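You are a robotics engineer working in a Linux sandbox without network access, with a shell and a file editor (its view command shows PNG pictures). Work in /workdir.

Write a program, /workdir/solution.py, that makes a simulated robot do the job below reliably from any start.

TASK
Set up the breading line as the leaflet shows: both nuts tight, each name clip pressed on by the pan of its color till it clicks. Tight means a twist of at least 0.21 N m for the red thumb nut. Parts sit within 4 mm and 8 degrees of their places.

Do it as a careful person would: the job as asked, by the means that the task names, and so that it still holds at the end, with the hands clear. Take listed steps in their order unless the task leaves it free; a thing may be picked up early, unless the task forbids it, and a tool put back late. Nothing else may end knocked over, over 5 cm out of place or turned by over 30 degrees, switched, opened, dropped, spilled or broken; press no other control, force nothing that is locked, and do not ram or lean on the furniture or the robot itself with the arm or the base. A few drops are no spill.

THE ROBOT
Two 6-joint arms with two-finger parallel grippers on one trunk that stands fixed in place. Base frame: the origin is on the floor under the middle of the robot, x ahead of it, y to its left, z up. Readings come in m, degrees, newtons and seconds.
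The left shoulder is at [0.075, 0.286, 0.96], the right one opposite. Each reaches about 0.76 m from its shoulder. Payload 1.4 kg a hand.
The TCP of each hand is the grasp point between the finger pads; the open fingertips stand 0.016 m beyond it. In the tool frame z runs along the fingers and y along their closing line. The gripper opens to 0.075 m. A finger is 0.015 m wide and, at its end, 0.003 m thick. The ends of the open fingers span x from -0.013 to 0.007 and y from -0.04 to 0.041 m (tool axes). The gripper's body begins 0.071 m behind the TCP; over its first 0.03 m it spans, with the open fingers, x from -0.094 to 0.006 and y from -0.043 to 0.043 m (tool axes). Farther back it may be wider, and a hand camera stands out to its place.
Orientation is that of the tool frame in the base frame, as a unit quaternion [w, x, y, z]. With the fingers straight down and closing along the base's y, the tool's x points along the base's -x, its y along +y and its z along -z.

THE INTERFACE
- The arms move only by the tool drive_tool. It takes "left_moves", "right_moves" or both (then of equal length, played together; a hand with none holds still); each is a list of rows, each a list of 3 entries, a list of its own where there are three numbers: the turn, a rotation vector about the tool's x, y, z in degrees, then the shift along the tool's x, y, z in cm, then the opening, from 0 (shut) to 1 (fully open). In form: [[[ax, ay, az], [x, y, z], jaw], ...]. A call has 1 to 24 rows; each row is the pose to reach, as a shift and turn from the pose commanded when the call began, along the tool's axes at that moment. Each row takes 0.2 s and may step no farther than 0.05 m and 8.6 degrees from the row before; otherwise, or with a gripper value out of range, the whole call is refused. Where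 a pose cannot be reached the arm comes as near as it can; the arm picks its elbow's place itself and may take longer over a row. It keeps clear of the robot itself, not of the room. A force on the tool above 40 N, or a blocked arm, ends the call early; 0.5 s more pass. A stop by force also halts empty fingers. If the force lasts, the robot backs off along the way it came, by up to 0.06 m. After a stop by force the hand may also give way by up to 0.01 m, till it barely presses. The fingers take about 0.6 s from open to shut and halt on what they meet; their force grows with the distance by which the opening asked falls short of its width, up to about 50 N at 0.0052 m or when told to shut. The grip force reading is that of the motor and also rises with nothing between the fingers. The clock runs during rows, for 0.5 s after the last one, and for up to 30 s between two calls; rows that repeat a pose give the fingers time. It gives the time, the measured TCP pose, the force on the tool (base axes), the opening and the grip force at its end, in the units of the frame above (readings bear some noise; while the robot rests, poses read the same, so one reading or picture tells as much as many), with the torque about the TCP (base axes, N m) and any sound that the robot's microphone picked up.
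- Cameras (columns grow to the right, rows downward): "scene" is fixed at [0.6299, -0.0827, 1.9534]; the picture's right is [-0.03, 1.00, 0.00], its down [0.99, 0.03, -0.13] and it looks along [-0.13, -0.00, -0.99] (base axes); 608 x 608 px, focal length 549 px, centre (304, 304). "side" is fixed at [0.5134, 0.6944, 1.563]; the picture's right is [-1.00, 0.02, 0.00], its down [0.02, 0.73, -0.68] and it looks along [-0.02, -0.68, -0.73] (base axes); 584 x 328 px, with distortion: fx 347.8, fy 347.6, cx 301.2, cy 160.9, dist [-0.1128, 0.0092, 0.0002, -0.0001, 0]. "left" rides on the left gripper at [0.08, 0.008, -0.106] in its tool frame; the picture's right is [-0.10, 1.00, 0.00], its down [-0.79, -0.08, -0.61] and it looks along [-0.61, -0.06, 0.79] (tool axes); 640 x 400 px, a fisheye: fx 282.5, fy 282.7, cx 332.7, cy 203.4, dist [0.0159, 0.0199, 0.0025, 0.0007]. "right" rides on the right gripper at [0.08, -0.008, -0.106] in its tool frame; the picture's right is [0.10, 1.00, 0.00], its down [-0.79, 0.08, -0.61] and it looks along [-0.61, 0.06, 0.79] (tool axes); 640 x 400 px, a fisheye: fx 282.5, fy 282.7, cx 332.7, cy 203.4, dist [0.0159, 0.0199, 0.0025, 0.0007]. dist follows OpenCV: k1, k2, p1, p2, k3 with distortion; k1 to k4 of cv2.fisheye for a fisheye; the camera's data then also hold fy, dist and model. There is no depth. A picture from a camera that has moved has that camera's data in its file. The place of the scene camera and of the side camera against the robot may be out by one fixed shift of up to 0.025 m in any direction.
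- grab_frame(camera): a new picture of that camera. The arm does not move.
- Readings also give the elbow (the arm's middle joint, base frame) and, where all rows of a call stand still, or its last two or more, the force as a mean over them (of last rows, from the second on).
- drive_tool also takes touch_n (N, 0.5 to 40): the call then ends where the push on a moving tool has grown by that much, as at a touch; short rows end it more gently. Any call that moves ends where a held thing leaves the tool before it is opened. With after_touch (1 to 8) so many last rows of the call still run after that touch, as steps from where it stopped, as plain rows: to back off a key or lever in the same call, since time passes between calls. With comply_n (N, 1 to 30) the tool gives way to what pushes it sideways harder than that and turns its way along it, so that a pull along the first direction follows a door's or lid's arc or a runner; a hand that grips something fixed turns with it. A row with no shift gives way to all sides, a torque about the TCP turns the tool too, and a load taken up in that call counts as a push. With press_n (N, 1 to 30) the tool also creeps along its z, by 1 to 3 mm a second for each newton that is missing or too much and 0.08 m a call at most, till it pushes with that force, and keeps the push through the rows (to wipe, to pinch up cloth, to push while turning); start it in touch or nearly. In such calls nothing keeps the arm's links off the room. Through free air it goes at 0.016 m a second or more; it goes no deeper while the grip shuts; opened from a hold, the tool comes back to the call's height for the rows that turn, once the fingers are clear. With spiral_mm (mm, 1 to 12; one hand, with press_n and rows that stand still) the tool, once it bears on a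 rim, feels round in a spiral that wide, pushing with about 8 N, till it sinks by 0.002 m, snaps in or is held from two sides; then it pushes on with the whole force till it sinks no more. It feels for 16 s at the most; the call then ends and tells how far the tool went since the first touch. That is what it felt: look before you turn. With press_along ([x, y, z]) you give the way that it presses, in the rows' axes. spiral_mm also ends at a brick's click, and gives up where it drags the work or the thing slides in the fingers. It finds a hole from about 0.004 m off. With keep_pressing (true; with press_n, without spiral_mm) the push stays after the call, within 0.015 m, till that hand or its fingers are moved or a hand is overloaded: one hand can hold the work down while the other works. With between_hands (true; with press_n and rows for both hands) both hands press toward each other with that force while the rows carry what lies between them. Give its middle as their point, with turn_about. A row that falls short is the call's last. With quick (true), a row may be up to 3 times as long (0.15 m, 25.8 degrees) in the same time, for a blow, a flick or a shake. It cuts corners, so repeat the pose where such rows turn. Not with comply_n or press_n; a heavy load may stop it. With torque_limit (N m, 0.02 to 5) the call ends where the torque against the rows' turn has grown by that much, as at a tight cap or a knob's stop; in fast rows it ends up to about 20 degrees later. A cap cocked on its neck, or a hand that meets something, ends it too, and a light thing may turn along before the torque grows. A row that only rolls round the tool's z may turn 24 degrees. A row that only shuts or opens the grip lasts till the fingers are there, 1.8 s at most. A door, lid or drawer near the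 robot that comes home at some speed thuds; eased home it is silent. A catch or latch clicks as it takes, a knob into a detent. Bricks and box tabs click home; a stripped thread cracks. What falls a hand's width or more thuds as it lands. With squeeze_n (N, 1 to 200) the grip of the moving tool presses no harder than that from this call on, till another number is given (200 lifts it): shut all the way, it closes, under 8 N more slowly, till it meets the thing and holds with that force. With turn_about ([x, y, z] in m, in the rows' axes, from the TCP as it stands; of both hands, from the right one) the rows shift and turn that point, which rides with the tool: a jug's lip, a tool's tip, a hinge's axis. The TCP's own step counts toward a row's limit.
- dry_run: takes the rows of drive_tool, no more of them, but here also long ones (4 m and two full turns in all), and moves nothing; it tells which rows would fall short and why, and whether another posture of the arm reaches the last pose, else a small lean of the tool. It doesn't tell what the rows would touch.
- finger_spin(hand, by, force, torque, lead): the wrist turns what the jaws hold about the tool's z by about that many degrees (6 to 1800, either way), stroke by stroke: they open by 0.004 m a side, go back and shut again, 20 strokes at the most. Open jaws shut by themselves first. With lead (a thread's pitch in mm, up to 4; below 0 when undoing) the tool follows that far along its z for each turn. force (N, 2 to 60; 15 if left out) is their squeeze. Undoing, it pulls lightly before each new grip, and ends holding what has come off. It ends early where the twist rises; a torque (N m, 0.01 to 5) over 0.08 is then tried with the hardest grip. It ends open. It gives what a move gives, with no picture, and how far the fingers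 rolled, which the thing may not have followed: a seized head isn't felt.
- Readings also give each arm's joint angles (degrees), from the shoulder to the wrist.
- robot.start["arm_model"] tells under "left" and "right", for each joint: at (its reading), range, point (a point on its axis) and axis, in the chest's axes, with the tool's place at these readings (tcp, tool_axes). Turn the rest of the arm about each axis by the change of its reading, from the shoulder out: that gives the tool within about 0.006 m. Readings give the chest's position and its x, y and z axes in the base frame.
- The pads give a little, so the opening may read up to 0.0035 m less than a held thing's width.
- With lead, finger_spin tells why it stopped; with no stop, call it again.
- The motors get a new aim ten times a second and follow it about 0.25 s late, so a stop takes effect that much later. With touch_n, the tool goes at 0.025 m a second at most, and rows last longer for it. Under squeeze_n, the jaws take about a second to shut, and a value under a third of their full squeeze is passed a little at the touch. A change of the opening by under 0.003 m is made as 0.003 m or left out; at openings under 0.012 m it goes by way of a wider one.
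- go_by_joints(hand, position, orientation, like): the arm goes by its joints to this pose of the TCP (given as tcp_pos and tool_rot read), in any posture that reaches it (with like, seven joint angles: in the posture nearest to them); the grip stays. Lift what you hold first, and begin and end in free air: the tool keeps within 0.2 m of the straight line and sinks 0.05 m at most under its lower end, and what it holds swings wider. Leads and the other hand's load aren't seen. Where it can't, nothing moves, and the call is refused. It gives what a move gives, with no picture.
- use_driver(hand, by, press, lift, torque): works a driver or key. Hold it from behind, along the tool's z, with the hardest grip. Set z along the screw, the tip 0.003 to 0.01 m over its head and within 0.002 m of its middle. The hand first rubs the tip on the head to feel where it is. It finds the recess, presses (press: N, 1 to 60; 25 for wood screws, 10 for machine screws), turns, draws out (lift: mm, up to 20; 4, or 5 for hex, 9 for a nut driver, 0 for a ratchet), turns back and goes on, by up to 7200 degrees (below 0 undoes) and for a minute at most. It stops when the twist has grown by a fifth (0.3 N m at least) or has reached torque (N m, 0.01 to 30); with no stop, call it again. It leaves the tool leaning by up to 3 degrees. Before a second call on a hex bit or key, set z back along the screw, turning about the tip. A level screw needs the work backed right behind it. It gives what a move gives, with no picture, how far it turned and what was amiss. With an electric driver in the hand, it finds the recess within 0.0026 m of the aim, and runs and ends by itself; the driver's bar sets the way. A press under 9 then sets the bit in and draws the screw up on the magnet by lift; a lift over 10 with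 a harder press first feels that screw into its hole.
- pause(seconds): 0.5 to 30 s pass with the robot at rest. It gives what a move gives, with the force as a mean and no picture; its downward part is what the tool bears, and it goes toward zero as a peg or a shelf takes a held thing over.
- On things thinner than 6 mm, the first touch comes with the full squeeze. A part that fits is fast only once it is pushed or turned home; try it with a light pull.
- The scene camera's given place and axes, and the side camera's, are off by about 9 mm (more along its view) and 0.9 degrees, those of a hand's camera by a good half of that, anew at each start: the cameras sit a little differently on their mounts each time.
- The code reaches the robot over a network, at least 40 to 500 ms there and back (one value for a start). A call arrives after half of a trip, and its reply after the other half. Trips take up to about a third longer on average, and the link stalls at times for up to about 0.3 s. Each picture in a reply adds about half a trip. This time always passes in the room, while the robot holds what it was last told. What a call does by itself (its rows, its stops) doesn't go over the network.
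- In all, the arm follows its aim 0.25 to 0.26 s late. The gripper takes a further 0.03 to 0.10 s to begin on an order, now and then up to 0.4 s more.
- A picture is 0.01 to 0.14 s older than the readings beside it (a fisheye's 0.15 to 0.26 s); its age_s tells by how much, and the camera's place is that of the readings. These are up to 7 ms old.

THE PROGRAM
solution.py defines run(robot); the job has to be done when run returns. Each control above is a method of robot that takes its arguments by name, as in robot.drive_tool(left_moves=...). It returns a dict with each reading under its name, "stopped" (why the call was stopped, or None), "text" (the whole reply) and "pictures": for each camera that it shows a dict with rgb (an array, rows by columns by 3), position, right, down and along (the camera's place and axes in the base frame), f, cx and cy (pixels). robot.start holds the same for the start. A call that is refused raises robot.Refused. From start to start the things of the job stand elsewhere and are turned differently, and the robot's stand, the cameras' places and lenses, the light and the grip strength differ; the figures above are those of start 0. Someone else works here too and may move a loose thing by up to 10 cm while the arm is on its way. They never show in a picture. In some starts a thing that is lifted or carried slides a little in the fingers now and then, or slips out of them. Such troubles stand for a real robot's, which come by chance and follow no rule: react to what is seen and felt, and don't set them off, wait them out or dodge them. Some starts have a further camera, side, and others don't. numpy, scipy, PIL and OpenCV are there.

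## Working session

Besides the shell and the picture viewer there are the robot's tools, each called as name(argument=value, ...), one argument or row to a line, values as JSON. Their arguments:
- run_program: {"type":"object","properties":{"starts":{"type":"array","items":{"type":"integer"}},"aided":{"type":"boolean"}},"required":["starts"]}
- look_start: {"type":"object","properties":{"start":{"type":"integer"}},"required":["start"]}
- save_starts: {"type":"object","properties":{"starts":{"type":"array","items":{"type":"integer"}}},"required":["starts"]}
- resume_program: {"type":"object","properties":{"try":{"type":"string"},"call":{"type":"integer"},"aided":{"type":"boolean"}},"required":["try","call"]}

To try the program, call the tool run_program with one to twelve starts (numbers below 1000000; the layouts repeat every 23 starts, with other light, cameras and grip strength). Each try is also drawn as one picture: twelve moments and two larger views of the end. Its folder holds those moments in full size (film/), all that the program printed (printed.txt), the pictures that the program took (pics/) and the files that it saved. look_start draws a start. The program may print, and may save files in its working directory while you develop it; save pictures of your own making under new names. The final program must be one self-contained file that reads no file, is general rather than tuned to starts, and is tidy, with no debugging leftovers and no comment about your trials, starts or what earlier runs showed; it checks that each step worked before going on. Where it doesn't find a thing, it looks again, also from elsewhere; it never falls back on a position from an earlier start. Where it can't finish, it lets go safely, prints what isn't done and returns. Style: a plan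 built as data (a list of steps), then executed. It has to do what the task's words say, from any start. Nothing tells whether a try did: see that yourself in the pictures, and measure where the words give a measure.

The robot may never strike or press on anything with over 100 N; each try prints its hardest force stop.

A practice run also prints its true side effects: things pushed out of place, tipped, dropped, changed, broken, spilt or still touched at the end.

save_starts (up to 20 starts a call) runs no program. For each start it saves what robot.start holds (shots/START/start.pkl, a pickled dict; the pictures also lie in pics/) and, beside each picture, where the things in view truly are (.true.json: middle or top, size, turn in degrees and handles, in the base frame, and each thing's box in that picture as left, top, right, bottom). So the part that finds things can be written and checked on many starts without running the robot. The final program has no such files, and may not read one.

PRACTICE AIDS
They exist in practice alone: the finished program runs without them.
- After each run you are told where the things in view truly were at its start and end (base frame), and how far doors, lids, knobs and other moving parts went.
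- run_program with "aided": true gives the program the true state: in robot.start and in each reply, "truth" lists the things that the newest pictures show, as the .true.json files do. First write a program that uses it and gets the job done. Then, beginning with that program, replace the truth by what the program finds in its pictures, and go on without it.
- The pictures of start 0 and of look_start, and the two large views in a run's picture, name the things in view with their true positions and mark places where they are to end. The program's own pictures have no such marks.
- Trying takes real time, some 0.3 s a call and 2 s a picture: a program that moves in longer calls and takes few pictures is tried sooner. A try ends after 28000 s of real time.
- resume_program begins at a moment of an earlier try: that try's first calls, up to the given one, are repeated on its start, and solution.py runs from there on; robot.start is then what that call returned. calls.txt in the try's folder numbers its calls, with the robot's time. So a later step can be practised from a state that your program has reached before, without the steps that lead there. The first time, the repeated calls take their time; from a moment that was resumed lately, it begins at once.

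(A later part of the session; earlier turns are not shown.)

```bash
cd /workdir && cat src/d_view.py src/e_gripper.py src/f_arm.py
```

```text
# ---------------------------------------------------------------- pictures and fitting shapes to them

EDGE_CONTRAST = 3.0
NEAR, NEAR_AND_FAR = (1,), (1, 3)


class View:
    """One picture with its camera's lens and stated pose."""

    def __init__(self, picture):
        self.rgb = np.ascontiguousarray(picture["rgb"])
        u, _, vt = np.linalg.svd(np.array([picture["right"], picture["down"], picture["along"]]).T)
        self.stated = pose(picture["position"], u @ vt)
        self.focal = np.array([picture["f"], picture.get("fy", picture["f"])])
        self.centre = np.array([picture["cx"], picture["cy"]])
        self.dist = picture.get("dist")
        self.fisheye = picture.get("model") == "fisheye"
        self.smooth = cv2.GaussianBlur(self.rgb.astype(np.float32), (0, 0), 0.6)
        self.usable = np.zeros(self.rgb.shape[:2], np.uint8)
        self.usable[3:-3, 3:-3] = 1
        if self.fisheye:
            lit = (cv2.blur(self.smooth.max(-1), (5, 5)) > 14).astype(np.uint8)
            self.usable &= cv2.erode(lit, np.ones((7, 7), np.uint8))

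    def project(self, points):
        """The pixels of points given in the camera's axes."""
        plane, depth = points[..., :2], points[..., 2:]
        if self.fisheye:
            radius = length(plane)[..., None] + 1e-12
            angle = np.arctan2(radius, depth)
            plane = plane / radius * angle * np.polyval([*self.dist[3::-1], 1], np.minimum(angle, 1.6) ** 2)
        else:
            plane = plane / np.maximum(depth, 1e-3)
            if self.dist is not None:
                square = np.minimum((plane ** 2).sum(-1, keepdims=True), 2.0)
                plane = plane * (1 + square * (self.dist[0] + square * self.dist[1]))
        return self.centre + self.focal * plane

    def shows(self, pixels):
        height, width = self.usable.shape
        column, row = np.clip(pixels + 0.5, 0, (width - 1, height - 1)).astype(int).T
        return self.usable[row, column].T > 0

    def sample(self, pixels):
        pixels = pixels.astype(np.float32)
        return cv2.remap(self.smooth, pixels[..., 0], pixels[..., 1], cv2.INTER_CUBIC,
                         borderMode=cv2.BORDER_REPLICATE)

    def from_above(self, camera, grid):
        """The picture's colours at a grid of points, and where it shows them."""
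        points = apply(inverse(camera), grid)
        pixels = self.project(points)
        return self.sample(pixels), self.shows(pixels) & (points[..., 2] > 0)

    def edge_profiles(self, pixels, normals, reach):
        """Offsets along each normal, and the strength (0 to 1) of an edge across it at each offset."""
        offsets = np.arange(-reach - 1, reach + 1.1, 0.5)
        line = pixels[:, None] + offsets[None, :, None] * normals[:, None]
        along = (normals[:, ::-1] * (1, -1))[:, None]
        colour = sum(self.sample(line + k * along) for k in (-2, -1, 0, 1, 2)) / 5
        slope = length(colour[:, 4:] - colour[:, :-4]) + length(colour[:, 3:-1] - colour[:, 1:-3])
        contrast = slope / np.sqrt(colour[:, 2:-2].mean(-1).clip(0) + 20)
        return offsets[2:-2], contrast ** 2 / (contrast ** 2 + EDGE_CONTRAST ** 2)


class Body:
    """A shape at a pose, with the doubt about that pose. It may ride on another body or on the camera.
    Rounded edges make a thing look a little smaller or larger than it is; its stretch takes that up."""

    def __init__(self, name, shape, at, spread, carrier=None):
        self.name, self.shape, self.pose, self.carrier = name, shape, at, carrier
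        self.stretch, self.cov = np.zeros(3), np.zeros((9, 9))
        self.doubt(spread)
        self.seen = self.matched = 0.0

    def doubt(self, deviations):
        """Sets the doubt about the pose, from standard deviations or a covariance."""
        self.cov[:6], self.cov[:, :6] = 0, 0
        self.cov[:6, :6] = np.diag(deviations ** 2) if deviations.ndim == 1 else deviations

    def move_to(self, at):
        """Sets the pose; the doubt about it turns along."""
        turned = at[:3, :3] @ self.pose[:3, :3].T
        turned = block_diag(turned, turned, np.eye(3))
        self.pose, self.cov = at, turned @ self.cov @ turned.T

    @property
    def agreement(self):
        return self.matched / max(self.seen, 1e-6)


def spread(shift, height, tilt, yaw):
    """Standard deviations of a pose, from mm and degrees."""
    return np.array([shift * MM, shift * MM, height * MM, tilt * DEG, tilt * DEG, yaw * DEG])


class Fit:
    """Moves a camera and bodies, within their covariances, till the bodies' edges lie on the picture's.
    Screens are further bodies that only hide what lies behind them."""

    def __init__(self, view, camera, camera_cov, bodies, screens=()):
        self.view, self.bodies, self.screens = view, bodies, screens
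        self.starts = [camera] + [body.pose for body in bodies]
        names = ["camera"] + [body.name for body in bodies]
        self.carriers = np.array([names.index(body.carrier) if body.carrier in names else -1 for body in bodies])
        self.prior = block_diag(camera_cov, np.zeros((3, 3)), *[body.cov for body in bodies])
        self.prior += 1e-14 * np.eye(len(self.prior))
        self.stiffness = inverse(self.prior)
        self.state = np.zeros(len(self.prior))
        self.cov = self.prior
        self.camera = camera

    def poses(self, state):
        poses = [nudge(start, step[:6]) for start, step in zip(self.starts, state.reshape(-1, 9))]
        return poses[0], [at if k < 0 else poses[k] @ inverse(self.starts[k]) @ at
                          for k, at in zip(self.carriers, poses[1:])]

    def choose_samples(self):
        """Keeps the edge samples that nothing hides."""
        camera, poses = self.poses(self.state)
        eye, into_camera = camera[:3, 3], inverse(camera)
        edges = [body.shape.edges(apply(inverse(at), eye)) for body, at in zip(self.bodies, poses)]
        owner = np.concatenate([np.full(len(points), k) for k, (points, _) in enumerate(edges)])
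        world = np.vstack([apply(at, points) for at, (points, _) in zip(poses, edges)])
        keep = np.flatnonzero(self.view.shows(self.view.project(apply(into_camera, world))))
        for body, at in [*zip(self.bodies, poses), *((body, body.pose) for body in self.screens)]:
            keep = keep[~body.shape.hides(apply(inverse(at), eye), apply(inverse(at), world[keep]))]
        self.owner = owner[keep]
        self.points = np.vstack([points for points, _ in edges])[keep]
        self.steps = np.vstack([steps for _, steps in edges])[keep]

    def linearise(self, state):
        """The samples' pixels, normals and weights, and how the state moves them along the normals."""
        camera, poses = self.poses(state)
        at = np.array(poses)[self.owner]
        stretches = state.reshape(-1, 9)[1:, 6:] + [body.stretch for body in self.bodies]
        arm = np.einsum("nij,nj->ni", at[:, :3, :3], self.points * (1 + stretches[self.owner]))
        sight = arm + at[:, :3, 3] - camera[:3, 3]
        pixels = self.view.project(sight @ camera[:3, :3])
        slopes = np.stack([self.view.project((sight + 1e-5 * axis) @ camera[:3, :3]) - pixels
                           for axis in np.eye(3)], -1) / 1e-5
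        along = np.einsum("nij,njk,nk->ni", slopes, at[:, :3, :3], self.steps)
        normals = unit(along[:, ::-1] * (1, -1))
        push = np.einsum("ni,nij->nj", normals, slopes)
        swell = np.einsum("ni,nij->nj", push, at[:, :3, :3]) * self.points
        jacobian = np.zeros((len(pixels), len(poses) + 1, 9))
        jacobian[np.arange(len(pixels)), self.owner + 1] = np.c_[push, np.cross(arm, push), swell]
        jacobian[:, 0, :6] = -np.c_[push, np.cross(sight, push)]
        for k in set(self.carriers) - {-1}:
            riding = self.carriers[self.owner] == k
            lever = sight[riding] + camera[:3, 3] - [camera, *poses][k][:3, 3]
            jacobian[riding, k, :6] += np.c_[push[riding], np.cross(lever, push[riding])]
        return pixels, normals, np.minimum(length(along) / 5, 1.0), jacobian.reshape(len(pixels), -1)

    def search(self, width, draws=3000, best=5):
        """The most promising of many states drawn from the prior, with the camera's doubt so many times wider."""
        pixels, normals, weight, jacobian = self.linearise(self.state)
        weight = weight / np.sqrt(np.bincount(self.owner, weight))[self.owner]
        if width > 1:
            weight[self.carriers[self.owner] == 0] *= 1e-3
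        random = np.random.default_rng(0)
        pick = random.random(len(weight)) < weight * 500 / weight.sum()
        pixels, normals, jacobian = pixels[pick], normals[pick], jacobian[pick]
        white = random.standard_normal((draws, len(self.state))) * random.uniform(0.3, 1.3, (draws, 1))
        white[:, :6] *= width
        white[:, 6:] /= width
        steps = white @ np.linalg.cholesky(self.prior).T
        shifts = steps @ jacobian.T
        reach = int(np.clip(np.percentile(np.abs(shifts), 99), 6, 70))
        _, strength = self.view.edge_profiles(pixels, normals, reach)
        blur = 1 + 2 * max(2, reach // 4)
        strength = cv2.blur(cv2.dilate(strength, np.ones((1, blur), np.uint8)), (blur, 1))
        index = np.clip((shifts + reach) * 2 + 0.5, 0, 4 * reach).astype(int)
        return self.state + steps[np.argsort(-strength[np.arange(len(pixels)), index].sum(1))[:best]]

    def settle(self, state, widths):
        """Pulls the samples onto nearby edges, from ever nearer by. Gives the state and its score."""
        for width in widths:
            pixels, normals, weight, jacobian = self.linearise(state)
            offsets, strength = self.view.edge_profiles(pixels, normals, int(2 * width + 2))
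            before, middle, after = strength[:, :-2], strength[:, 1:-1], strength[:, 2:]
            peaks = middle * ((middle > before) & (middle >= after))
            places = offsets[1:-1] + 0.25 * ((after - before) / (2 * middle - before - after + 1e-6)).clip(-1, 1)
            for _ in range(3):
                pull = peaks * np.exp(-0.5 * (places / width) ** 2)
                total = pull.sum(1)
                miss = (pull * places).sum(1) / (total + 1e-9)
                trust = weight * total / (total + 0.3) / max(width, 0.8) ** 2
                normal = (jacobian.T * trust) @ jacobian + self.stiffness
                step = np.linalg.solve(normal, jacobian.T @ (trust * miss) - self.stiffness @ state)
                state = state + step
                places = places - (jacobian @ step)[:, None]
        self.cov, self.weight = inverse(normal), weight
        self.match = (peaks * np.exp(-0.5 * places ** 2)).max(1)
        return state, weight @ self.match - 0.25 * state @ self.stiffness @ state

    def solve(self, searches=()):
        """Does the fit, after searches of some widths, and writes the results to self.camera and the bodies."""
        self.choose_samples()
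        if len(self.owner) >= 10:
            tries = [self.settle(self.state, (4, 2.5, 1.5))]
            tries += [self.settle(state, (6, 4, 2.5, 1.5)) for width in searches for state in self.search(width)]
            self.state = max(tries, key=lambda outcome: outcome[1])[0]
            self.choose_samples()
        for body in self.bodies:
            body.seen = body.matched = 0.0
        self.score = 0.0
        if len(self.owner) >= 10:
            self.state, self.score = self.settle(self.state, (2, 1.4, 1.0, 0.8))
            self.camera, poses = self.poses(self.state)
            for k, (body, at) in enumerate(zip(self.bodies, poses)):
                own, block = self.owner == k, slice(9 * k + 9, 9 * k + 18)
                body.pose, body.cov = at, self.cov[block, block].copy()
                body.stretch = body.stretch + self.state[block][6:]
                body.seen, body.matched = self.weight[own].sum(), self.weight[own] @ self.match[own]
        return self

    def blank_others(self, body):
        """Takes the other bodies' edges out of the picture, so that they lend this one no support."""
        for k, other in enumerate(self.bodies):
            if other is not body and other.seen:
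                ends = self.points[self.owner == k, None] + self.steps[self.owner == k, None] * [[-0.5], [0.5]]
                lines = self.view.project(apply(inverse(self.camera) @ other.pose, ends))
                cv2.polylines(self.view.usable, lines.round().astype(np.int32), False, 0, 2)


# ---------------------------------------------------------------- the gripper's own shape (tool axes)

FULL_OPENING = 0.075
FINGERTIP = 0.016
FINGER_FRONT = 6.8
# Cuts through a finger in mm: z, x of its back edge, y of its inner and its outer face from the pad.
FINGER_CUTS = np.array([[16, -5.6, -0.3, 2.8], [-10, -30, 1.1, 7.2], [-30, -46.2, 2.1, 15.6],
                        [-50, -85, 3.1, 24], [-66, -94, 3.1, 25]])
PALM = [(-94, 7), (-44, 44), (-101, -60)]
WRIST_BOX = [(-76, -12), (-32, 32), (-200, -101)]
CAMERA = [(68, 92), (-20, 20), (-118, -94)], [(0, 80), (-12, 12), (-125, -100)]


def finger_point(x, y, z, side, opening):
    return x, side * (y + opening / 2 / MM), z


def finger_edges(opening):
    """The edges of both fingers that the hand's own camera sees."""
    outer = [(6.4, y, z) for z, _, _, y in FINGER_CUTS[:4]]
    inner = [(7, 3.1, -50), (6, -0.3, 16)] + [(x, y, z) for z, x, y, _ in FINGER_CUTS[:3]]
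    end = [(6.7, 0.4, 16), (6.7, 2.2, 16)]
    return Shape(lines=[[finger_point(*point, side, opening) for point in line]
                        for side in (-1, 1) for line in (outer, inner, end)], spacing=1.5)


def gripper_pieces(opening):
    """The corners of convex pieces that make up the fingers and the palm."""
    pieces = [[finger_point(x, y, z, side, opening)
               for z, back, *faces in pair for x in (FINGER_FRONT, back) for y in faces]
              for side in (-1, 1) for pair in zip(FINGER_CUTS, FINGER_CUTS[1:])]
    return np.array(pieces + [list(itertools.product(*box)) for box in (PALM, WRIST_BOX)]) * MM


def fill(corners, count):
    """A grid of points through a piece with eight corners."""
    share = np.linspace([1, 0], [0, 1], count)
    return np.einsum("ai,bj,ck,ijkx->abcx", share, share, share, corners.reshape(2, 2, 2, 3)).reshape(-1, 3)


def mask_gripper(view, mount, opening):
    """Marks what the hand's own gripper covers in its camera's picture."""
    covered = np.zeros_like(view.usable)
    for corners in gripper_pieces(opening):
        pixels = view.project(apply(inverse(mount), fill(corners, 4)))
        cv2.fillConvexPoly(covered, cv2.convexHull(pixels.round().astype(np.int32)), 1)
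    view.usable &= 1 - cv2.dilate(covered, np.ones((7, 7), np.uint8))


# ---------------------------------------------------------------- one arm

# By how many degrees friction holds each joint back; the shoulder's grows with the arm's weight on it.
FRICTION, LOADED_FRICTION = np.array([0.55, 0.95, 0.8, 0.65, 0.75, 0.7]), 1.18
SHOULDER = np.eye(6)[1]
STIFFNESS = np.array([80, 80, 80, 10, 10, 10]) * DEG
LAG_ROWS = np.array([0, 0, 0, 0.65, 0.65, 0.65])
DROOP, MOST_BIAS = np.array([0, -0.3, -0.15, 0, 0, 0]), np.array([1, 2, 2, 3, 2.5, 2])
# A tool that has to be aimed this much lower than usual rests on something.
BLOCKED_LEAD = 0.013
# What is unknown of an arm: six joint offsets, its foot's shift, and how shoulder and elbow sag.
ARM_DOUBT = np.array([2, 1.5, 1.5, 2, 2, 3.5, 0.015, 0.015, 0.003, 0.7, 0.7])
JOINT_PLAY = np.array([0.15, 0.15, 0.15, 0.3, 0.3, 0.4])
USABLE = JOINT_RANGE + [[3, -3], [3, -3], [17, -3], [2, -2], [3, -3], [2, -2]]
SCATTER = np.array([0.12, 0.25, 0.25, 0.25, 0.15, 0.15])
LOOSE, SNUG = spread(7, 7, 4, 4), spread(1, 2, 1.5, 1.2)
# The most that a row may shift the tool, turn it, and turn a joint.
BRISK, STEADY, GENTLE = (0.03, 5.5, 5.5), (0.01, 3.5, 3.5), (0.004, 2, 2)
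PARKED = np.array([-75, 0, 85, 80, 90, 0.0])


class Trouble(Exception):
    """A step did not go as meant."""


def sag(joints, errors):
    upper = np.sin(joints[..., 1:2] * DEG)
    fore = np.sin((joints[..., 1:2] + joints[..., 2:3] - 14) * DEG)
    return errors[9] * (upper + fore) / 2 * SHOULDER + errors[10] * fore * np.eye(6)[2]


class Arm:
    """Knows where its tool truly is, and moves it in spite of soft, sticking joints."""

    def __init__(self, robot, hand):
        self.robot, self.hand = robot, hand
        self.heard = ""
        self.read(robot.start)
        self.stated_mount = inverse(forward(hand, self.joints)) @ View(robot.start["pictures"][hand]).stated
        self.mount = self.stated_mount
        self.errors, self.error_cov = np.zeros(len(ARM_DOUBT)), np.diag(ARM_DOUBT ** 2)
        self.residual = np.zeros(6)
        self.bias, self.band = DROOP, FRICTION
        self.command, self.jaw = self.joints, FULL_OPENING
        self.load, self.empty_bias = None, DROOP

    def read(self, reply):
        w, x, y, z = reply[self.hand + "_tool_rot"]
        tool = pose(reply[self.hand + "_tcp_pos"], Rotation.from_quat([x, y, z, w]).as_matrix())
        self.joints = self.sharpened(np.delete(reply[self.hand + "_joint angles"], 2), tool)
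        self.opening = reply[self.hand + "_opening"]
        self.reply = reply
        self.heard += str(reply.get("heard", ""))

    def sharpened(self, joints, tool):
        """Rounded joint readings, made finer by the tool's pose that was read with them."""
        weights = 1 / spread(0.06, 0.06, 0.05, 0.05)
        slopes = tool_jacobian(self.hand, joints) * weights[:, None]
        miss = weights * gap(tool, forward(self.hand, joints))
        return joints + np.linalg.solve(slopes.T @ slopes + np.eye(6) / 0.05 ** 2, slopes.T @ miss)

    # Between readings and true poses.

    def modelled(self, joints, errors):
        tool = forward(self.hand, joints + errors[:6] + sag(joints, errors))
        return pose(tool[:3, 3] + errors[6:9], tool[:3, :3])

    def tool_at(self, joints):
        return nudge(self.modelled(joints, self.errors), self.residual)

    @property
    def tool(self):
        return self.tool_at(self.joints)

    def joints_for(self, tools):
        """The readings that put the tool truly at these poses, and the arm's length to spare."""
        tools = np.array(tools)
        tools[..., :3, 3] -= self.residual[:3] + self.errors[6:9]
        tools[..., :3, :3] = turn(-self.residual[3:]) @ tools[..., :3, :3]
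        joints, spare = backward(self.hand, tools)
        joints = joints - self.errors[:6]
        return joints - sag(joints - sag(joints, self.errors), self.errors), spare

    def picture(self):
        """A new picture of the hand's camera, with the joint readings that go with it."""
        view = View(self.robot.grab_frame(camera=self.hand)["pictures"][self.hand])
        self.joints = self.sharpened(self.joints, view.stated @ inverse(self.stated_mount))
        return view

    def camera_belief(self):
        """The camera's likely pose, its covariance, and how the arm's errors move it."""
        camera = self.modelled(self.joints, self.errors) @ self.mount
        slopes = np.array([gap(self.modelled(self.joints, self.errors + 1e-4 * step) @ self.mount, camera)
                           for step in np.eye(len(self.errors))]).T / 1e-4
        play = slopes[:, :6] * JOINT_PLAY
        cov = slopes @ self.error_cov @ slopes.T + play @ play.T + np.diag(spread(0.7, 0.7, 0.1, 0.1) ** 2)
        return camera, cov, slopes

    def learn_camera(self, found, found_cov):
        """Takes in where a picture showed the camera to be."""
        camera, cov, slopes = self.camera_belief()
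        gain = self.error_cov @ slopes.T @ inverse(cov)
        self.errors = self.errors + gain @ gap(found, camera)
        self.error_cov = self.error_cov - gain @ (cov - found_cov) @ gain.T + np.diag((ARM_DOUBT / 60) ** 2)
        self.residual = gap(found @ inverse(self.mount), self.modelled(self.joints, self.errors))

    def find_mount(self):
        """Finds the camera's true place on the hand from the fingers' outline. Gives how well it fits."""
        view, along = self.picture(), self.stated_mount[:3, 2]
        cov = np.diag(spread(3.5, 3.5, 0.4, 0.4) ** 2)
        cov[:3, :3] += np.outer(along, along) * (9 * MM) ** 2
        fingers = Body("fingers", finger_edges(self.opening), np.eye(4), np.zeros(6))
        fit = Fit(view, self.stated_mount, cov, [fingers]).solve(NEAR)
        return fit.camera, fingers.agreement

    # Moving.

    def send(self, commands, hold=0, **options):
        """Plays joint commands as rows, in as many calls as it takes."""
        rows, before = [], self.command
        for command in np.clip(commands, *(JOINT_RANGE + (0.7, -0.7)).T):
            step = gap(forward(self.hand, command), forward(self.hand, before))
            count = int(max(length(step[:3]) / 0.04, length(step[3:]) / DEG / 7)) + 1
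            rows += list(np.linspace(before, command, count + 1)[1:])
            before = command
        rows += [before] * hold
        for first in range(0, len(rows), 24):
            batch, origin = rows[first:first + 24], inverse(forward(self.hand, self.command))
            steps = [origin @ forward(self.hand, row) for row in batch]
            moves = [[(turn_vector(step[:3, :3]) / DEG).tolist(), (step[:3, 3] * 100).tolist(),
                      float(np.clip(self.jaw / FULL_OPENING, 0, 1))] for step in steps]
            self.read(self.robot.drive_tool(**{self.hand + "_moves": moves}, **options))
            self.command = batch[-1]
            if reason := self.reply["stopped"] or ("out of reach" in self.reply["text"] and "out of reach"):
                self.resync()
                raise Trouble(f"the {self.hand} arm was stopped: {reason}")

    def resync(self):
        """Sets the arm's command to where the arm is."""
        tool, self.command = forward(self.hand, self.joints), self.joints
        x, y, z, w = Rotation.from_matrix(tool[:3, :3]).as_quat().tolist()
        self.read(self.robot.go_by_joints(hand=self.hand, position=tool[:3, 3].tolist(), orientation=[w, x, y, z]))

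    def paced(self, path, pace):
        """Readings for each row along a path from here, eased in and out."""
        path = np.vstack([self.joints, np.clip(path, *USABLE.T)])
        path = np.vstack([np.linspace(a, b, int(np.abs(b - a).max() / 10) + 2)[:-1] for a, b in zip(path, path[1:])]
                         + [path[-1]])
        steps = np.array([tool_jacobian(self.hand, a) @ (b - a) for a, b in zip(path, path[1:])])
        sizes = np.c_[length(steps[:, :3]), length(steps[:, 3:]) / DEG, np.abs(np.diff(path, axis=0)).max(1)]
        along = np.r_[0, np.cumsum((sizes / pace).max(1) + 1e-9)]
        rows = np.arange(int(along[-1]) + 3)
        done = np.cumsum(np.minimum(np.minimum(rows, rows[::-1]) + 1, 3))
        return np.array([np.interp(done / done[-1] * along[-1], along, column) for column in path.T]).T

    def commands_for(self, rows):
        """Commands for rows of readings, each joint leading by as much as friction and lag hold it back."""
        rest, heading, rests, headings = self.joints, np.zeros(6), [], []
        for joints in rows:
            moving = np.abs(joints - rest) > 0.05
            heading, rest = np.where(moving, np.sign(joints - rest), heading), np.where(moving, joints, rest)
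            rests.append(rest)
            headings.append(heading)
        rests = np.vstack([self.joints, rests, rest])
        headings = np.vstack([headings, heading, heading])
        speeds = np.gradient(rests, axis=0)
        bands = self.band + LOADED_FRICTION * SHOULDER * np.sin(rests.clip(0) * DEG)
        return rests + self.bias + headings * bands + speeds * LAG_ROWS, rests, heading

    def follow(self, path, pace=GENTLE):
        """Moves along a path, and learns from where the joints come to rest."""
        commands, (start, *_, rest), heading = self.commands_for(self.paced(path, pace))
        self.send([*commands, commands[-1], rest + self.bias])
        stuck = np.abs(self.joints - start) < np.minimum(0.08, 0.4 * np.abs(rest - start))
        short = np.abs(heading) * (rest - self.joints) + 0.2 * FRICTION * heading * stuck
        self.bias = np.clip(self.bias + 0.45 * short, -MOST_BIAS, MOST_BIAS)
        self.band = np.clip(self.band + 0.25 * heading * short, 0.3 * FRICTION, 1.7 * FRICTION)

    def bear(self, path, force=(0, 0, 0), pace=GENTLE, **options):
        """Moves in touch with something, and leaves the joints bearing on it with a force."""
        commands, rests, _ = self.commands_for(self.paced(path, pace))
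        self.send(commands + [self.effort(force, joints) for joints in rests], hold=1, **options)

    def effort(self, force, joints):
        """How far the commands must lead for the tool to bear with a force."""
        return force @ tool_jacobian(self.hand, joints)[:3] / DEG / STIFFNESS

    def lean(self, joints, force, rows):
        """Lets a force build up against what holds the tool at these readings."""
        self.send(np.linspace(self.command, joints + self.bias + self.effort(force, joints), rows + 1)[1:], hold=1)

    def relax(self, rows=3):
        self.lean(self.joints, 0 * EZ, rows)

    def straight(self, start, end):
        """The readings along a straight line between two true poses."""
        way = gap(end, start)
        count = int(max(length(way[:3]) / 0.01, length(way[3:]) / DEG / 5)) + 1
        return np.clip(self.joints_for([nudge(start, way * k / count) for k in range(count + 1)])[0], *USABLE.T)

    def swing(self, joints):
        self.follow([joints], BRISK)

    def line(self, tool, pace=GENTLE):
        self.follow(self.straight(self.tool, tool)[1:], pace)

    def slope(self):
        """The tool's shift for each metre that the shoulder alone raises it."""
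        way = tool_jacobian(self.hand, self.joints)[:3, 1]
        return way / way[2]

    def dip(self, depth, push=0):
        """Lowers the tool by the shoulder alone. With the other joints stuck, it keeps exactly to its slope."""
        self.bear([self.joints - SHOULDER * depth / tool_jacobian(self.hand, self.joints)[2, 1]], -push * EZ)

    def scale(self, tolerance):
        """The matrix that measures a miss in tolerances, at the foot of the part in hand if there is one.
        A miss along the shoulder's slope counts as height alone."""
        shear = np.eye(6)
        if self.load:
            shear[:3, 3:] = np.cross(self.tool[:3, :3] @ self.load.in_hand[:3, 3], np.eye(3))
        shear[:2] -= np.outer(self.slope()[:2], shear[2])
        return shear / tolerance[:, None]

    def settle(self, tool, tolerance=SNUG, tries=8):
        """Moves to a true pose and corrects, with the joints best fit for it, till it is within tolerance."""
        if length(gap(tool, self.tool) / LOOSE) > 1:
            self.line(tool)
        scale = self.scale(tolerance)
        for _ in range(tries):
            miss = scale @ gap(tool, self.tool)
            if length(miss) < 1:
                break
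            slopes, choices = scale @ tool_jacobian(self.hand, self.joints), []
            for used in list(itertools.product((0, 1), repeat=6))[1:]:
                step = np.linalg.solve((slopes * used).T @ (slopes * used) + 0.01 * np.eye(6), (slopes * used).T @ miss)
                choices.append((length(miss - slopes @ step) ** 2 + 0.5 * np.sum((slopes * used * SCATTER) ** 2), step))
            step = min(choices, key=lambda choice: choice[0])[1]
            self.follow([self.joints + step])
            if tool_jacobian(self.hand, self.joints)[2] @ (DROOP - self.bias) > BLOCKED_LEAD:
                self.bias, self.band = DROOP, FRICTION
                self.relax()
                raise Trouble(f"something is in the way of the {self.hand} hand")

    def grip(self, opening, **options):
        self.jaw = opening
        self.send([self.command], hold=1, **options)
```

```bash
cd /workdir && cat src/g_parts.py src/h_find.py src/i_world.py
```

```text
# ---------------------------------------------------------------- the parts (mm, from the middle of the foot)

DECK, FLOOR = 58, 5
WINDOWS = (-105, 0, 105)
STUD_X, STUD_Y, STUD_TOP = 110, 98, 76
RIB_Y, RIB_TOP = -98, 63.5
CUP_HOLE = (187.5, 30)


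def frame_shape():
    deck = (DECK - 2.6, DECK)
    cuts = [-165] + [x + side * 45.6 for x in WINDOWS for side in (-1, 1)] + [220]
    boxes = [(-165, 220, -115, -73.5, *deck), (-165, 220, 73.5, 118, *deck), (-165, 220, -115, 118, 2.3, FLOOR)]
    boxes += [(x0, x1, -74, 74, *deck) for x0, x1 in zip(cuts[::2], cuts[1::2])]
    boxes += [(x, x + 2.7, -115, 118, 3, DECK - 1) for x in (-165, 217.3)]
    boxes += [(x - 15, x + 15, RIB_Y - 3.75, RIB_Y + 3.75, DECK - 1, RIB_TOP) for x in WINDOWS]
    studs = [(x, STUD_Y, 3.7, DECK, STUD_TOP) for x in (-STUD_X, STUD_X)]
    return Shape(boxes, studs, [ring(*CUP_HOLE, DECK, 21)], spacing=4)


def guard_shape():
    holes = [ring(x, 0, 5, 4.8, 12) for x in (-STUD_X, STUD_X)]
    return Shape([(-140, 140, -15.5, 19.5, 0, 5), (-85, 85, 4.3, 8.3, 1, 75)], lines=holes, spacing=3)


def pan_shape():
    rims = [[(x * 50.5, y * 78, z) for x, y in ((-1, -1), (1, -1), (1, 1), (-1, 1), (-1, -1))] for z in (48, 50)]
    blocks = [(-38.5, 38.5, -66, 66, 0, 2)]
    for side in (-1, 1):
        for inner, outer, z in ((0, 8, (48, 50)), (-1, 1, (25, 48)), (-5, -3.5, (0, 25))):
            blocks += [(*sorted((side * (42.5 + inner), side * (42.5 + outer))), -70 - outer, 70 + outer, *z),
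                       (-42.5 - outer, 42.5 + outer, *sorted((side * (70 + inner), side * (70 + outer))), *z)]
    return Shape(lines=rims + rounded(42.5, 70, 50, 8) + rounded(39.2, 66.6, 0, 8), blocks=blocks, spacing=3)


def grid_shape(bars, half):
    boxes = [(x - half, x + half, -60, 60, 7.7, 10) for x in np.linspace(half - 33, 33 - half, bars)]
    for side in (-1, 1):
        boxes += [(-32.6, 32.6, *sorted((side * 50.4, side * 54)), 0.7, 7.8),
                  (-2, 2, *sorted((side * 36, side * 57.5)), 8, 42)]
    return Shape(boxes, spacing=3)


def bridge_shape():
    return Shape([(-16.5, 16.5, -60, 60, 10.5, 13.5), (-16.5, -14, -60, 60, 0, 12.5),
                  (14, 16.5, -60, 60, 0, 12.5), (-2, 2, -20, 20, 12.5, 30)])


def leaflet_shape():
    sheet = [[(x * 210, y * 134, y * 265) for x, y in ((-1, 0), (1, 0), (1, 1), (-1, 1), (-1, 0))]]
    return Shape(lines=sheet, blocks=[(-210, 210, 27 * k + 27, 195, 0, 53 * k + 53) for k in range(5)], spacing=6)


PINCH = pose((0, 0, -0.009))
PITCHES = (-25, -12, 0, 10, 20, 28, 35, 41, 46, 50, 54, 59, 65, 72)
# Fingers that shut askew on a part turn it their way; that takes one which is out of square reach.
TWISTS = (0, -15, 15, -30, 30)


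def hand_pose(point, heading, pitch):
    """The tool's pose when its fingertips pinch at a point, close level and lean toward a heading."""
    return pose(point, rot_z(heading) @ rot_y(-pitch) @ FINGERS_DOWN) @ PINCH


class Kind:
    """What alike parts share.
    face: the rectangle (x0, x1, y0, y1) and the height that show from above.
    period: the turn in degrees that leaves the part the same, 0 for a round one.
    holds: where the fingers may pinch it (x, y, z), the heading along its faces there, its width, a cost.
    wobble: by how many degrees it may sit askew between the pads."""

    def __init__(self, shape, face, period, holds, squeeze=200, wobble=1.5):
        self.shape, self.period, self.squeeze, self.wobble = shape, period, squeeze, wobble
        self.outline, self.face_height = np.reshape(face[:4], (2, 2)) * MM, face[4] * MM
        self.footprint = np.array(list(itertools.product(*np.linspace(*self.outline.T, 13).T, [0])))
        self.turns = np.array([pose(rotation=rot_z(angle)) for angle in range(0, 360, period or 15)])
        ways = [([hand_pose(np.multiply(point, MM), heading + flip + twist, pitch) for twist in TWISTS],
                 width * MM, cost + (pitch / 40) ** 2 + max(0, pitch - 50) / 4)
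                for *point, heading, width, cost in holds for flip in (0, 180) for pitch in PITCHES]
        self.approaches, self.widths, self.costs = map(np.array, zip(*ways))
        self.grasps, self.pitches = self.approaches[:, 0], np.resize(PITCHES, len(ways))
        turned = (self.turns[:, None] @ self.grasps).reshape(len(self.turns), -1, 16)
        self.twins = np.array([length(rows[:, None] - turned[0]).argmin(1) for rows in turned])

    def turned_round(self, at):
        """The pose at which the part has the same outline, but faces the other way."""
        middle = pose((*self.outline.mean(1), 0))
        return at @ middle @ pose(rotation=rot_z(180)) @ inverse(middle)

    def alike(self, at, other):
        """Whether the part lies much the same at two poses."""
        return length(placed(at @ self.turns, self.shape.points) - apply(other, self.shape.points)).mean(-1).min() < 0.008

    def kinship(self, grasp):
        """From 0 to 1, how much each grasp is like this one."""
        apart = self.grasps - self.grasps[grasp]
        return np.exp(-(length(apart[:, :3, 3]) / 0.04) ** 2 - (apart[:, :3, :3] ** 2).sum((1, 2)))

    def any_turn(self, costs):
        """Costs by grasp, where each of the turns that leave the part the same will do."""
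        return costs[..., self.twins].min(-2)


FRAME = Kind(frame_shape(), (-165, 220, -115, 120, DECK), 360,
             [(x, y, DECK - 2, 90, 14, abs(x - 27) / 50) for x in (-52.5, 52.5) for y in (-52, -35, 35, 52)]
             + [(x, y, DECK - 2, 0, width, 0.5) for x in (-80, -20, 22, 80, 128) for y, width in ((-94.25, 41.5), (95.75, 44.5))])
GUARD = Kind(guard_shape(), (-140, 140, -15.5, 19.5, 5), 360,
             [(x, 6.25, 62, 0, 3.5, abs(x) / 60) for x in range(-60, 61, 20)], wobble=0.7)
NUT = Kind(Shape(posts=[(0, 0, 13.8, 4.7, 16), (0, 0, 9.4, 0, 4.7)], lines=[ring(0, 0, 16, 4.4, 12)]), (-14, 14, -14, 14, 14), 0,
           [(0, 0, 11.5, heading, 28, 0) for heading in range(0, 180, 15)])
PAN = Kind(pan_shape(), (-50.5, 50.5, -78, 78, 50), 180,
           [(x, y, 48, 90, 8, abs(y) / 50) for x in (-46.5, 46.5) for y in (-48, -24, 0, 24, 48)]
           + [(x, y, 48, 0, 8, 0.8 + abs(x) / 50) for x in (-22, 0, 22) for y in (-74, 74)], wobble=3)
TABS = [(0, y, 34, heading, width, cost) for y in (-46, 46) for heading, width, cost in ((90, 4, 0), (0, 21.5, 1))]
SIFTER = Kind(grid_shape(9, 2.5), (-33, 33, -60, 60, 10), 180, TABS)
DRAINER = Kind(grid_shape(5, 1.6), (-33, 33, -60, 60, 10), 180, TABS)
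BRIDGE = Kind(bridge_shape(), (-16.5, 16.5, -60, 60, 12), 180, [(0, 0, 25, 90, 4, 0), (0, 0, 25, 0, 40, 1.5)])
CLIP = Kind(Shape([(-26, 26, -10, 10, 0, 14)]), (-26, 26, -10, 10, 12), 180,
            [(0, 0, 11.5, 0, 20, 0), (0, 0, 11.5, 90, 52, 4)])
CUP = Kind(Shape(posts=[(0, 0, 19.5, 0, 85)], lines=[ring(0, 0, 85, 17.5)], spacing=3), (-20, 20, -20, 20, 85), 0,
           [(0, 0, 70, heading, 39, 0) for heading in range(0, 180, 15)], 25)
LEAFLET = leaflet_shape()

# Colours against the table's, as logarithms: brightness, red over green, green over blue.
STEEL, WHITE, YELLOW, ORANGE = (0.55, 0, 0), (0.7, 0.02, 0.04), (0.3, 0.18, 0.9), (0.3, 0.5, 0.4)
RED, GREEN, BLUE, PURPLE = (0.05, 0.72, 0.08), (0.14, -0.4, 0.35), (-0.13, -0.33, -0.37), (-0.07, 0.2, -0.3)

PARTS = [("frame", FRAME, STEEL), ("white pan", PAN, WHITE), ("yellow pan", PAN, YELLOW),
         ("orange pan", PAN, ORANGE), ("guard", GUARD, STEEL), ("sifting grid", SIFTER, BLUE),
         ("draining grid", DRAINER, PURPLE), ("bridge 1", BRIDGE, GREEN), ("bridge 2", BRIDGE, GREEN),
         ("nut 1", NUT, RED), ("nut 2", NUT, RED), ("egg clip", CLIP, YELLOW), ("crumbs clip", CLIP, ORANGE),
         ("starch clip", CLIP, WHITE), ("cup", CUP, STEEL)]


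# ---------------------------------------------------------------- finding parts anywhere on the table

CELL = 0.003
GROUND = np.stack(np.meshgrid(np.arange(0.17, 0.95, CELL), np.arange(-0.8, 0.8, CELL), indexing="ij"), -1)


def outside(kind, points):
    """How far points, given in a part's own x and y, lie outside its outline."""
    if kind.period == 0:
        return length(points) - kind.outline[0, 1]
    return np.maximum(kind.outline[:, 0] - points, points - kind.outline[:, 1]).max(-1)


def likeness(tints, colour):
    """From 0 to 1, how well tints agree with a colour."""
    brightness, chroma, wanted = tints[..., 0], tints[..., 1:], np.array(colour[1:])
    if length(wanted) < 0.1:
        return np.clip(brightness / (0.6 * colour[0]) - 0.3, 0, 1) * np.exp(-(length(chroma - wanted) / 0.16) ** 2)
    along = chroma @ unit(wanted)
    across = length(chroma - along[..., None] * unit(wanted))
    return np.clip(1.6 * along / length(wanted) - 0.2, 0, 1) * np.exp(-(across / (0.3 * along.clip(0.2))) ** 2)


def correlate(image, pattern):
    return cv2.filter2D(image.astype(np.float32), -1, pattern.astype(np.float32), borderType=cv2.BORDER_CONSTANT)


class Chart:
    """A picture redrawn as seen from above, to search for parts by their colour and outline.
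    None is sought nearer to the robot than front."""

    def __init__(self, view, camera, front=0):
        self.view, self.camera, self.front = view, camera, front
        colours, shown = self.layer(TABLE)
        middle = shown & (np.abs(GROUND[..., 0] - 0.58) < 0.2) & (np.abs(GROUND[..., 1]) < 0.6)
        self.table = np.median(colours[middle], 0)

    def layer(self, height):
        return self.view.from_above(self.camera, np.dstack([GROUND, np.full(GROUND.shape[:2], height)]))

    def against_table(self, colours):
        red, green, blue = np.moveaxis(np.log((colours.clip(0) + 4) / (self.table + 4)), -1, 0)
        return np.dstack([(red + green + blue) / 3, red - green, green - blue])

    def tints(self, height):
        colours, shown = self.layer(height)
        return self.against_table(colours) * shown[..., None]

    def covered(self, shape, at, height):
        """Which cells of the layer at this height a part covers in the picture."""
        eye, points = self.camera[:3, 3], apply(at, shape.points)
        spots = eye[:2] + (points[:, :2] - eye[:2]) * ((eye[2] - height) / (eye[2] - points[:, 2:]))
        cells = ((spots - GROUND[0, 0]) / CELL).round().astype(np.int32)[:, ::-1]
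        return cv2.fillConvexPoly(np.zeros(GROUND.shape[:2], np.uint8), cv2.convexHull(cells), 1) > 0

    def colour_scores(self, kind, colour, tints, free, yaws):
        """For each yaw and each cell, how well the colours there suit a part's outline."""
        inner = likeness(tints, colour) * free
        strange = (1 - np.exp(-(length(tints * (0.3, 1, 1)) / 0.15) ** 2)) * free
        bands = [(inner, -1, 0, 1), (np.maximum(inner, 0.5 * strange), 0.003, 0.014, -1)]
        if kind is CUP:
            glint = tints[..., 0] * free
            bands = [(glint, -0.004, 0.001, 1), (glint, -0.012, -0.005, -0.5), (glint, 0.003, 0.008, -0.5),
                     (strange, -1, 0.02, -0.5)]
        half = int(length(np.abs(kind.outline).max(1)) / CELL) + 8
        cells = np.stack(np.mgrid[-half:half + 1, -half:half + 1], -1) * CELL
        scores = np.zeros((len(yaws), *inner.shape), np.float32)
        for score, yaw in zip(scores, yaws):
            beyond = outside(kind, cells @ rot_z(yaw)[:2, :2])
            for image, low, high, weight in bands:
                band = (beyond > low) & (beyond <= high)
                score += correlate(image, band * (weight / band.sum()))
        return scores

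    def edge_scores(self, kind, tints, free, yaws):
        """For each yaw and each cell, how well the edges there suit those of a part's top.
        Directions are squared as complex numbers, so that an edge counts whichever side of it is brighter."""
        shape, slope = kind.shape, np.dstack(np.gradient(tints[..., 0])) @ (1, 1j)
        edges = gaussian_filter(slope ** 2 / (np.abs(slope) ** 2 + 0.03 ** 2) * free, 1)
        top, half = np.abs(shape.points[:, 2] - kind.face_height) < 1e-4, int(length(shape.points).max() / CELL) + 1
        scores = np.zeros((len(yaws), *edges.shape), np.float32)
        for score, yaw in zip(scores, yaws):
            points, steps = (values[top] @ rot_z(yaw)[:2].T for values in (shape.points, shape.steps))
            pattern = np.zeros((2 * half + 1,) * 2, complex)
            np.add.at(pattern, tuple((points / CELL + half).round().astype(int).T), -(unit(steps) @ (1, 1j)) ** 2)
            score += (correlate(edges.real, pattern.real) + correlate(edges.imag, pattern.imag)) / top.sum()
        return scores

    def candidates(self, kind, colour, others, count=4):
        """Likely poses of a part that stands on the table among others, the best first, each with its score."""
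        height = TABLE + kind.face_height
        tints, yaws = self.tints(height), np.arange(0, max(kind.period, 1), {FRAME: 2, GUARD: 6}.get(kind, 12))
        free = ~np.any([self.covered(*other, height) for other in others] + [tints[..., 0] == 0], 0)
        scores = 0 if kind is FRAME else self.colour_scores(kind, colour, tints, free, yaws)
        scores += self.edge_scores(kind, tints, free, yaws) if kind in (FRAME, GUARD, CUP) else 0
        best, found = np.where(GROUND[..., 0] > self.front, scores.max(0), -9), []
        for _ in range(count):
            cell = np.unravel_index(best.argmax(), best.shape)
            found.append((flat_pose(*GROUND[cell], yaws[scores[:, cell[0], cell[1]].argmax()]), best[cell]))
            best[length(GROUND - GROUND[cell]) < 0.03] = -9
        return found

    def find(self, kind, colour, others, camera_doubt=np.zeros(6)):
        """The best fit of a part among its candidates: its pose, a mark of up to 1, and the camera's pose."""
        results, found = [], self.candidates(kind, colour, others)
        for at, score in found:
            if score < found[0][1] - 0.3:
                break
            for start in [at, kind.turned_round(at)][:1 + (kind.period == 360)]:
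                body = Body("part", kind.shape, start, spread(5, 0.3, 0.2, 5 * (kind.period > 0)))
                fit = Fit(self.view, self.camera, np.diag(camera_doubt ** 2), [body]).solve(NEAR)
                results.append((body.pose, 0.7 * body.agreement + 0.3 * score, fit.camera))
        return max(results, key=lambda result: result[1])

    def find_leaflet(self, frame):
        """The leaflet, which stands somewhere behind the frame, by its outline."""
        x, y = apply(frame, (*FRAME.outline.mean(1), 0))[:2]
        starts = itertools.product((0.19, 0.25), (-0.12, 0, 0.12), (-102, -90, -78))
        sheets = [Body("leaflet", LEAFLET, flat_pose(x + ahead, y + aside, yaw), spread(25, 1, 0.7, 4))
                  for ahead, aside, yaw in starts]
        return max(sheets, key=lambda sheet: Fit(self.view, self.camera, np.zeros((6, 6)), [sheet]).solve(NEAR).score)


# ---------------------------------------------------------------- what is where

SURVEYED = spread(3, 0.3, 0.2, 2)
RESTING = spread(0.25, 0.05, 0.03, 0.12)
SLIPPING = spread(0.1, 0.4, 0.3, 0.2)
SEEN, FAIRLY_SEEN, WELL_SEEN, IN_VIEW = 0.3, 0.43, 0.55, 12


class Part(Body):
    def __init__(self, name, kind, colour):
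        super().__init__(name, kind.shape, None, SURVEYED)
        self.kind, self.colour = kind, colour
        self.holder = self.in_hand = self.seat = self.refuge = self.lost_at = None
        self.askew = self.hemmed = False
        self.mark, self.moves, self.touch_ups = 1.0, 0, 0
        self.tight, self.stalls, self.twists, self.slips = False, 0, [], []
        self.mishaps = {hand: np.zeros(len(kind.grasps)) for hand in SIDE}
        if kind is not FRAME:
            self.cov[6:, 6:] = np.diag((0.5 * MM / np.abs(kind.shape.bounds).max(0)) ** 2)

    def loosen(self, slide, pivot):
        """Sets the doubt about a held part to how far it may have slid and pivoted between the pads."""
        tool = self.pose @ inverse(self.in_hand)
        lever = self.pose[:3, 3] - (tool @ inverse(PINCH))[:3, 3]
        axes, wobble = tool[:3, :3].T, self.kind.wobble
        ways = np.block([[axes, 0 * axes], [np.cross(axes, lever), axes]])
        ways *= np.r_[np.array([slide, 0.4, slide]) * MM, np.array([wobble, pivot, wobble]) * DEG][:, None]
        self.doubt(ways.T @ ways)

    def refitted(self, fit, start):
        """A copy of the part, searched for by itself in the picture of a fit, far around a pose."""
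        trial = copy.copy(self)
        trial.pose, trial.cov, trial.carrier = start, self.cov.copy(), None
        if self.holder:
            trial.loosen(4, 8)
        else:
            trial.doubt(spread(6, 3, 3, 6) if self.seat or self.askew else spread(8, 0.3, 0.2, 8))
        others = [body for body in fit.bodies if body is not self]
        Fit(fit.view, fit.camera, np.zeros((6, 6)), [trial], others).solve(NEAR)
        return trial

    def lay(self, at, frame):
        """Sets the pose of a part that was lost. One that is nearly upright on the open table is taken to be so."""
        inside = outside(FRAME, apply(inverse(frame.pose), at[:3, 3])[:2]) < 0
        self.askew = inside or tilt_of(at) > 6 or at[2, 3] > TABLE + 0.006
        self.pose = at if self.askew else flat_pose(*at[:2, 3], yaw_of(at))
        self.doubt(spread(3, 3, 3, 3) if self.askew else SURVEYED)

    def adopt(self, trial):
        vars(self).update(vars(trial), carrier=self.carrier)

    @property
    def missing(self):
        """Whether the last picture had the part's place in view, and did not show it there."""
        return self.seen > IN_VIEW and self.agreement < SEEN

    def confirm(self, in_view=False, least=SEEN):
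        if self.agreement < least if self.seen > IN_VIEW else in_view:
            if not (self.holder or self.seat or self.kind is FRAME):
                self.lost_at = self.pose
            raise Trouble(f"the {self.name} is not where it was expected")


class World:
    """The parts' poses, kept up to date from the scene camera and the hands' cameras."""

    def __init__(self, robot):
        self.robot = robot
        self.parts = {name: Part(name, kind, colour) for name, kind, colour in PARTS}
        self.frame = self.parts["frame"]
        self.scene_camera = self.leaflet = self.table = None
        self.troubled = False
        self.arms = [Arm(robot, hand) for hand in SIDE]

    def seated(self):
        return [part for part in self.parts.values() if part.seat]

    def loose(self):
        """The parts that stand on the table, but for the frame."""
        return [part for part in self.parts.values() if not part.carrier and part is not self.frame]

    def things(self, without=None):
        things = [(part.shape, part.pose) for part in self.parts.values() if part is not without and not part.holder]
        return things + [(LEAFLET, self.leaflet @ pose((0, -0.04, 0)))]

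    def terrain(self, without=None):
        return Terrain(self.things(without))

    def floor_room(self, poses, part, frames=()):
        """How far a part at each of the poses would be from other things, and from the frame at further poses."""
        free = np.ones(TERRAIN_SIZE, np.uint8)
        for shape, at in self.things(without=part) + [(FRAME.shape, at) for at in frames]:
            paint(free, apply(at, shape.points), 0)
        cells = cells_of(placed(poses, part.kind.footprint))
        return cv2.distanceTransform(free, cv2.DIST_L2, 3)[cells[..., 0], cells[..., 1]].min(-1) * MM

    def overhang(self, poses, part):
        """How far a part at each of the poses would stand out beyond where the table is known to be."""
        points = placed(poses, part.kind.footprint)[..., :2]
        return np.maximum(self.table[0] - points, points - self.table[1]).max((-1, -2))

    def outline_table(self):
        """The table is known to lie under the parts and between them."""
        points = np.vstack([apply(part.pose, part.kind.footprint) for part in self.parts.values()])
        self.table = np.array([points.min(0), points.max(0)])[:, :2]

    def move_frame(self, to):
        shift = to @ inverse(self.frame.pose)
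        for part in self.parts.values():
            if part is self.frame or part.carrier == "frame":
                part.pose = shift @ part.pose

    def scene_view(self):
        return View(self.robot.grab_frame(camera="scene")["pictures"]["scene"])

    def chart(self, view):
        return Chart(view, self.scene_camera, self.table[0, 0] - 0.015)

    def scene_fit(self):
        """The parts that are not lost, as a new picture of the scene camera shows them."""
        known = [copy.copy(part) for part in self.parts.values() if part.lost_at is None]
        return Fit(self.scene_view(), self.scene_camera, np.diag(spread(1, 1, 0.05, 0.05) ** 2), known).solve()

    def survey(self):
        """Finds all parts in the scene camera's picture, and by their sizes that camera's height."""
        view = self.scene_view()
        self.frame.pose, _, camera = Chart(view, view.stated).find(FRAME, STEEL, [], spread(0, 20, 0, 0))
        chart = Chart(view, camera)
        self.leaflet = chart.find_leaflet(self.frame.pose).pose
        self.find_loose(chart)
        for part in self.parts.values():
            part.doubt(spread(8, 0.2, 0.1, 2))
        fit = Fit(view, camera, np.diag(spread(0, 6, 0.4, 0) ** 2), list(self.parts.values())).solve()
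        self.scene_camera = fit.camera
        for part in self.parts.values():
            part.doubt(SURVEYED)
        self.frame.doubt(RESTING)
        self.outline_table()

    def find_loose(self, chart):
        others = [(LEAFLET, self.leaflet)] + [(part.shape, part.pose) for part in self.parts.values() if part not in self.loose()]
        for part in self.loose():
            found, part.mark, _ = chart.find(part.kind, part.colour, others)
            if part.kind is GUARD and part.pose is not None and found[:3, 0] @ part.pose[:3, 0] < 0:
                found = GUARD.turned_round(found)
            if part.pose is None or part.mark > 0.35 and not part.kind.alike(found, part.pose):
                part.pose = found
            part.doubt(SURVEYED)
            others.append((part.shape, part.pose))

    def survey_again(self):
        """Finds the frame and the loose parts anew, since any of them may have been moved."""
        view = self.scene_view()
        chart = self.chart(view)
        frame, *riders = (Body(part.name, part.shape, part.pose, RESTING, part.carrier)
                          for part in self.parts.values() if part not in self.loose())
        frame.doubt(spread(8, 0.2, 0.1, 4))
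        Fit(view, self.scene_camera, np.zeros((6, 6)), [frame, *riders]).solve(NEAR)
        self.move_frame(frame.pose if frame.agreement > SEEN else chart.find(FRAME, STEEL, [])[0])
        self.frame.doubt(SURVEYED)
        for part in self.parts.values():
            if part.carrier and not part.seat:
                part.doubt(spread(10, 0.3, 0.2, 5))
        self.find_loose(chart)

    def look(self, arm, target=None):
        """Updates the arm's true pose and the parts' from a picture of the hand's camera.
        With a target the fit searches widely, and for that part once more if it is held or not well seen."""
        view = arm.picture()
        mask_gripper(view, arm.mount, arm.opening)
        camera, cov, _ = arm.camera_belief()
        bodies = [part for part in self.parts.values() if part.holder in (None, arm) and part.lost_at is None]
        for part in bodies:
            part.cov[:6, :6] += np.diag((SLIPPING if part.holder else RESTING) ** 2)
            if part.holder:
                part.move_to(camera @ inverse(arm.mount) @ part.in_hand)
        fit = Fit(view, camera, cov, bodies)
        fit.state[:6] = gap(arm.tool @ arm.mount, camera)
        fit.solve(NEAR_AND_FAR if target else ())
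        arm.learn_camera(fit.camera, fit.cov[:6, :6])
        if target and target is not self.frame and (target.holder or target.agreement < WELL_SEEN):
            trial = target.refitted(fit, target.pose)
            if trial.agreement > target.agreement + 0.7 / np.sqrt(trial.seen + 1) and trial.matched > target.matched:
                target.adopt(trial)
        if arm.load:
            arm.load.in_hand = inverse(arm.tool) @ arm.load.pose
        return fit
```

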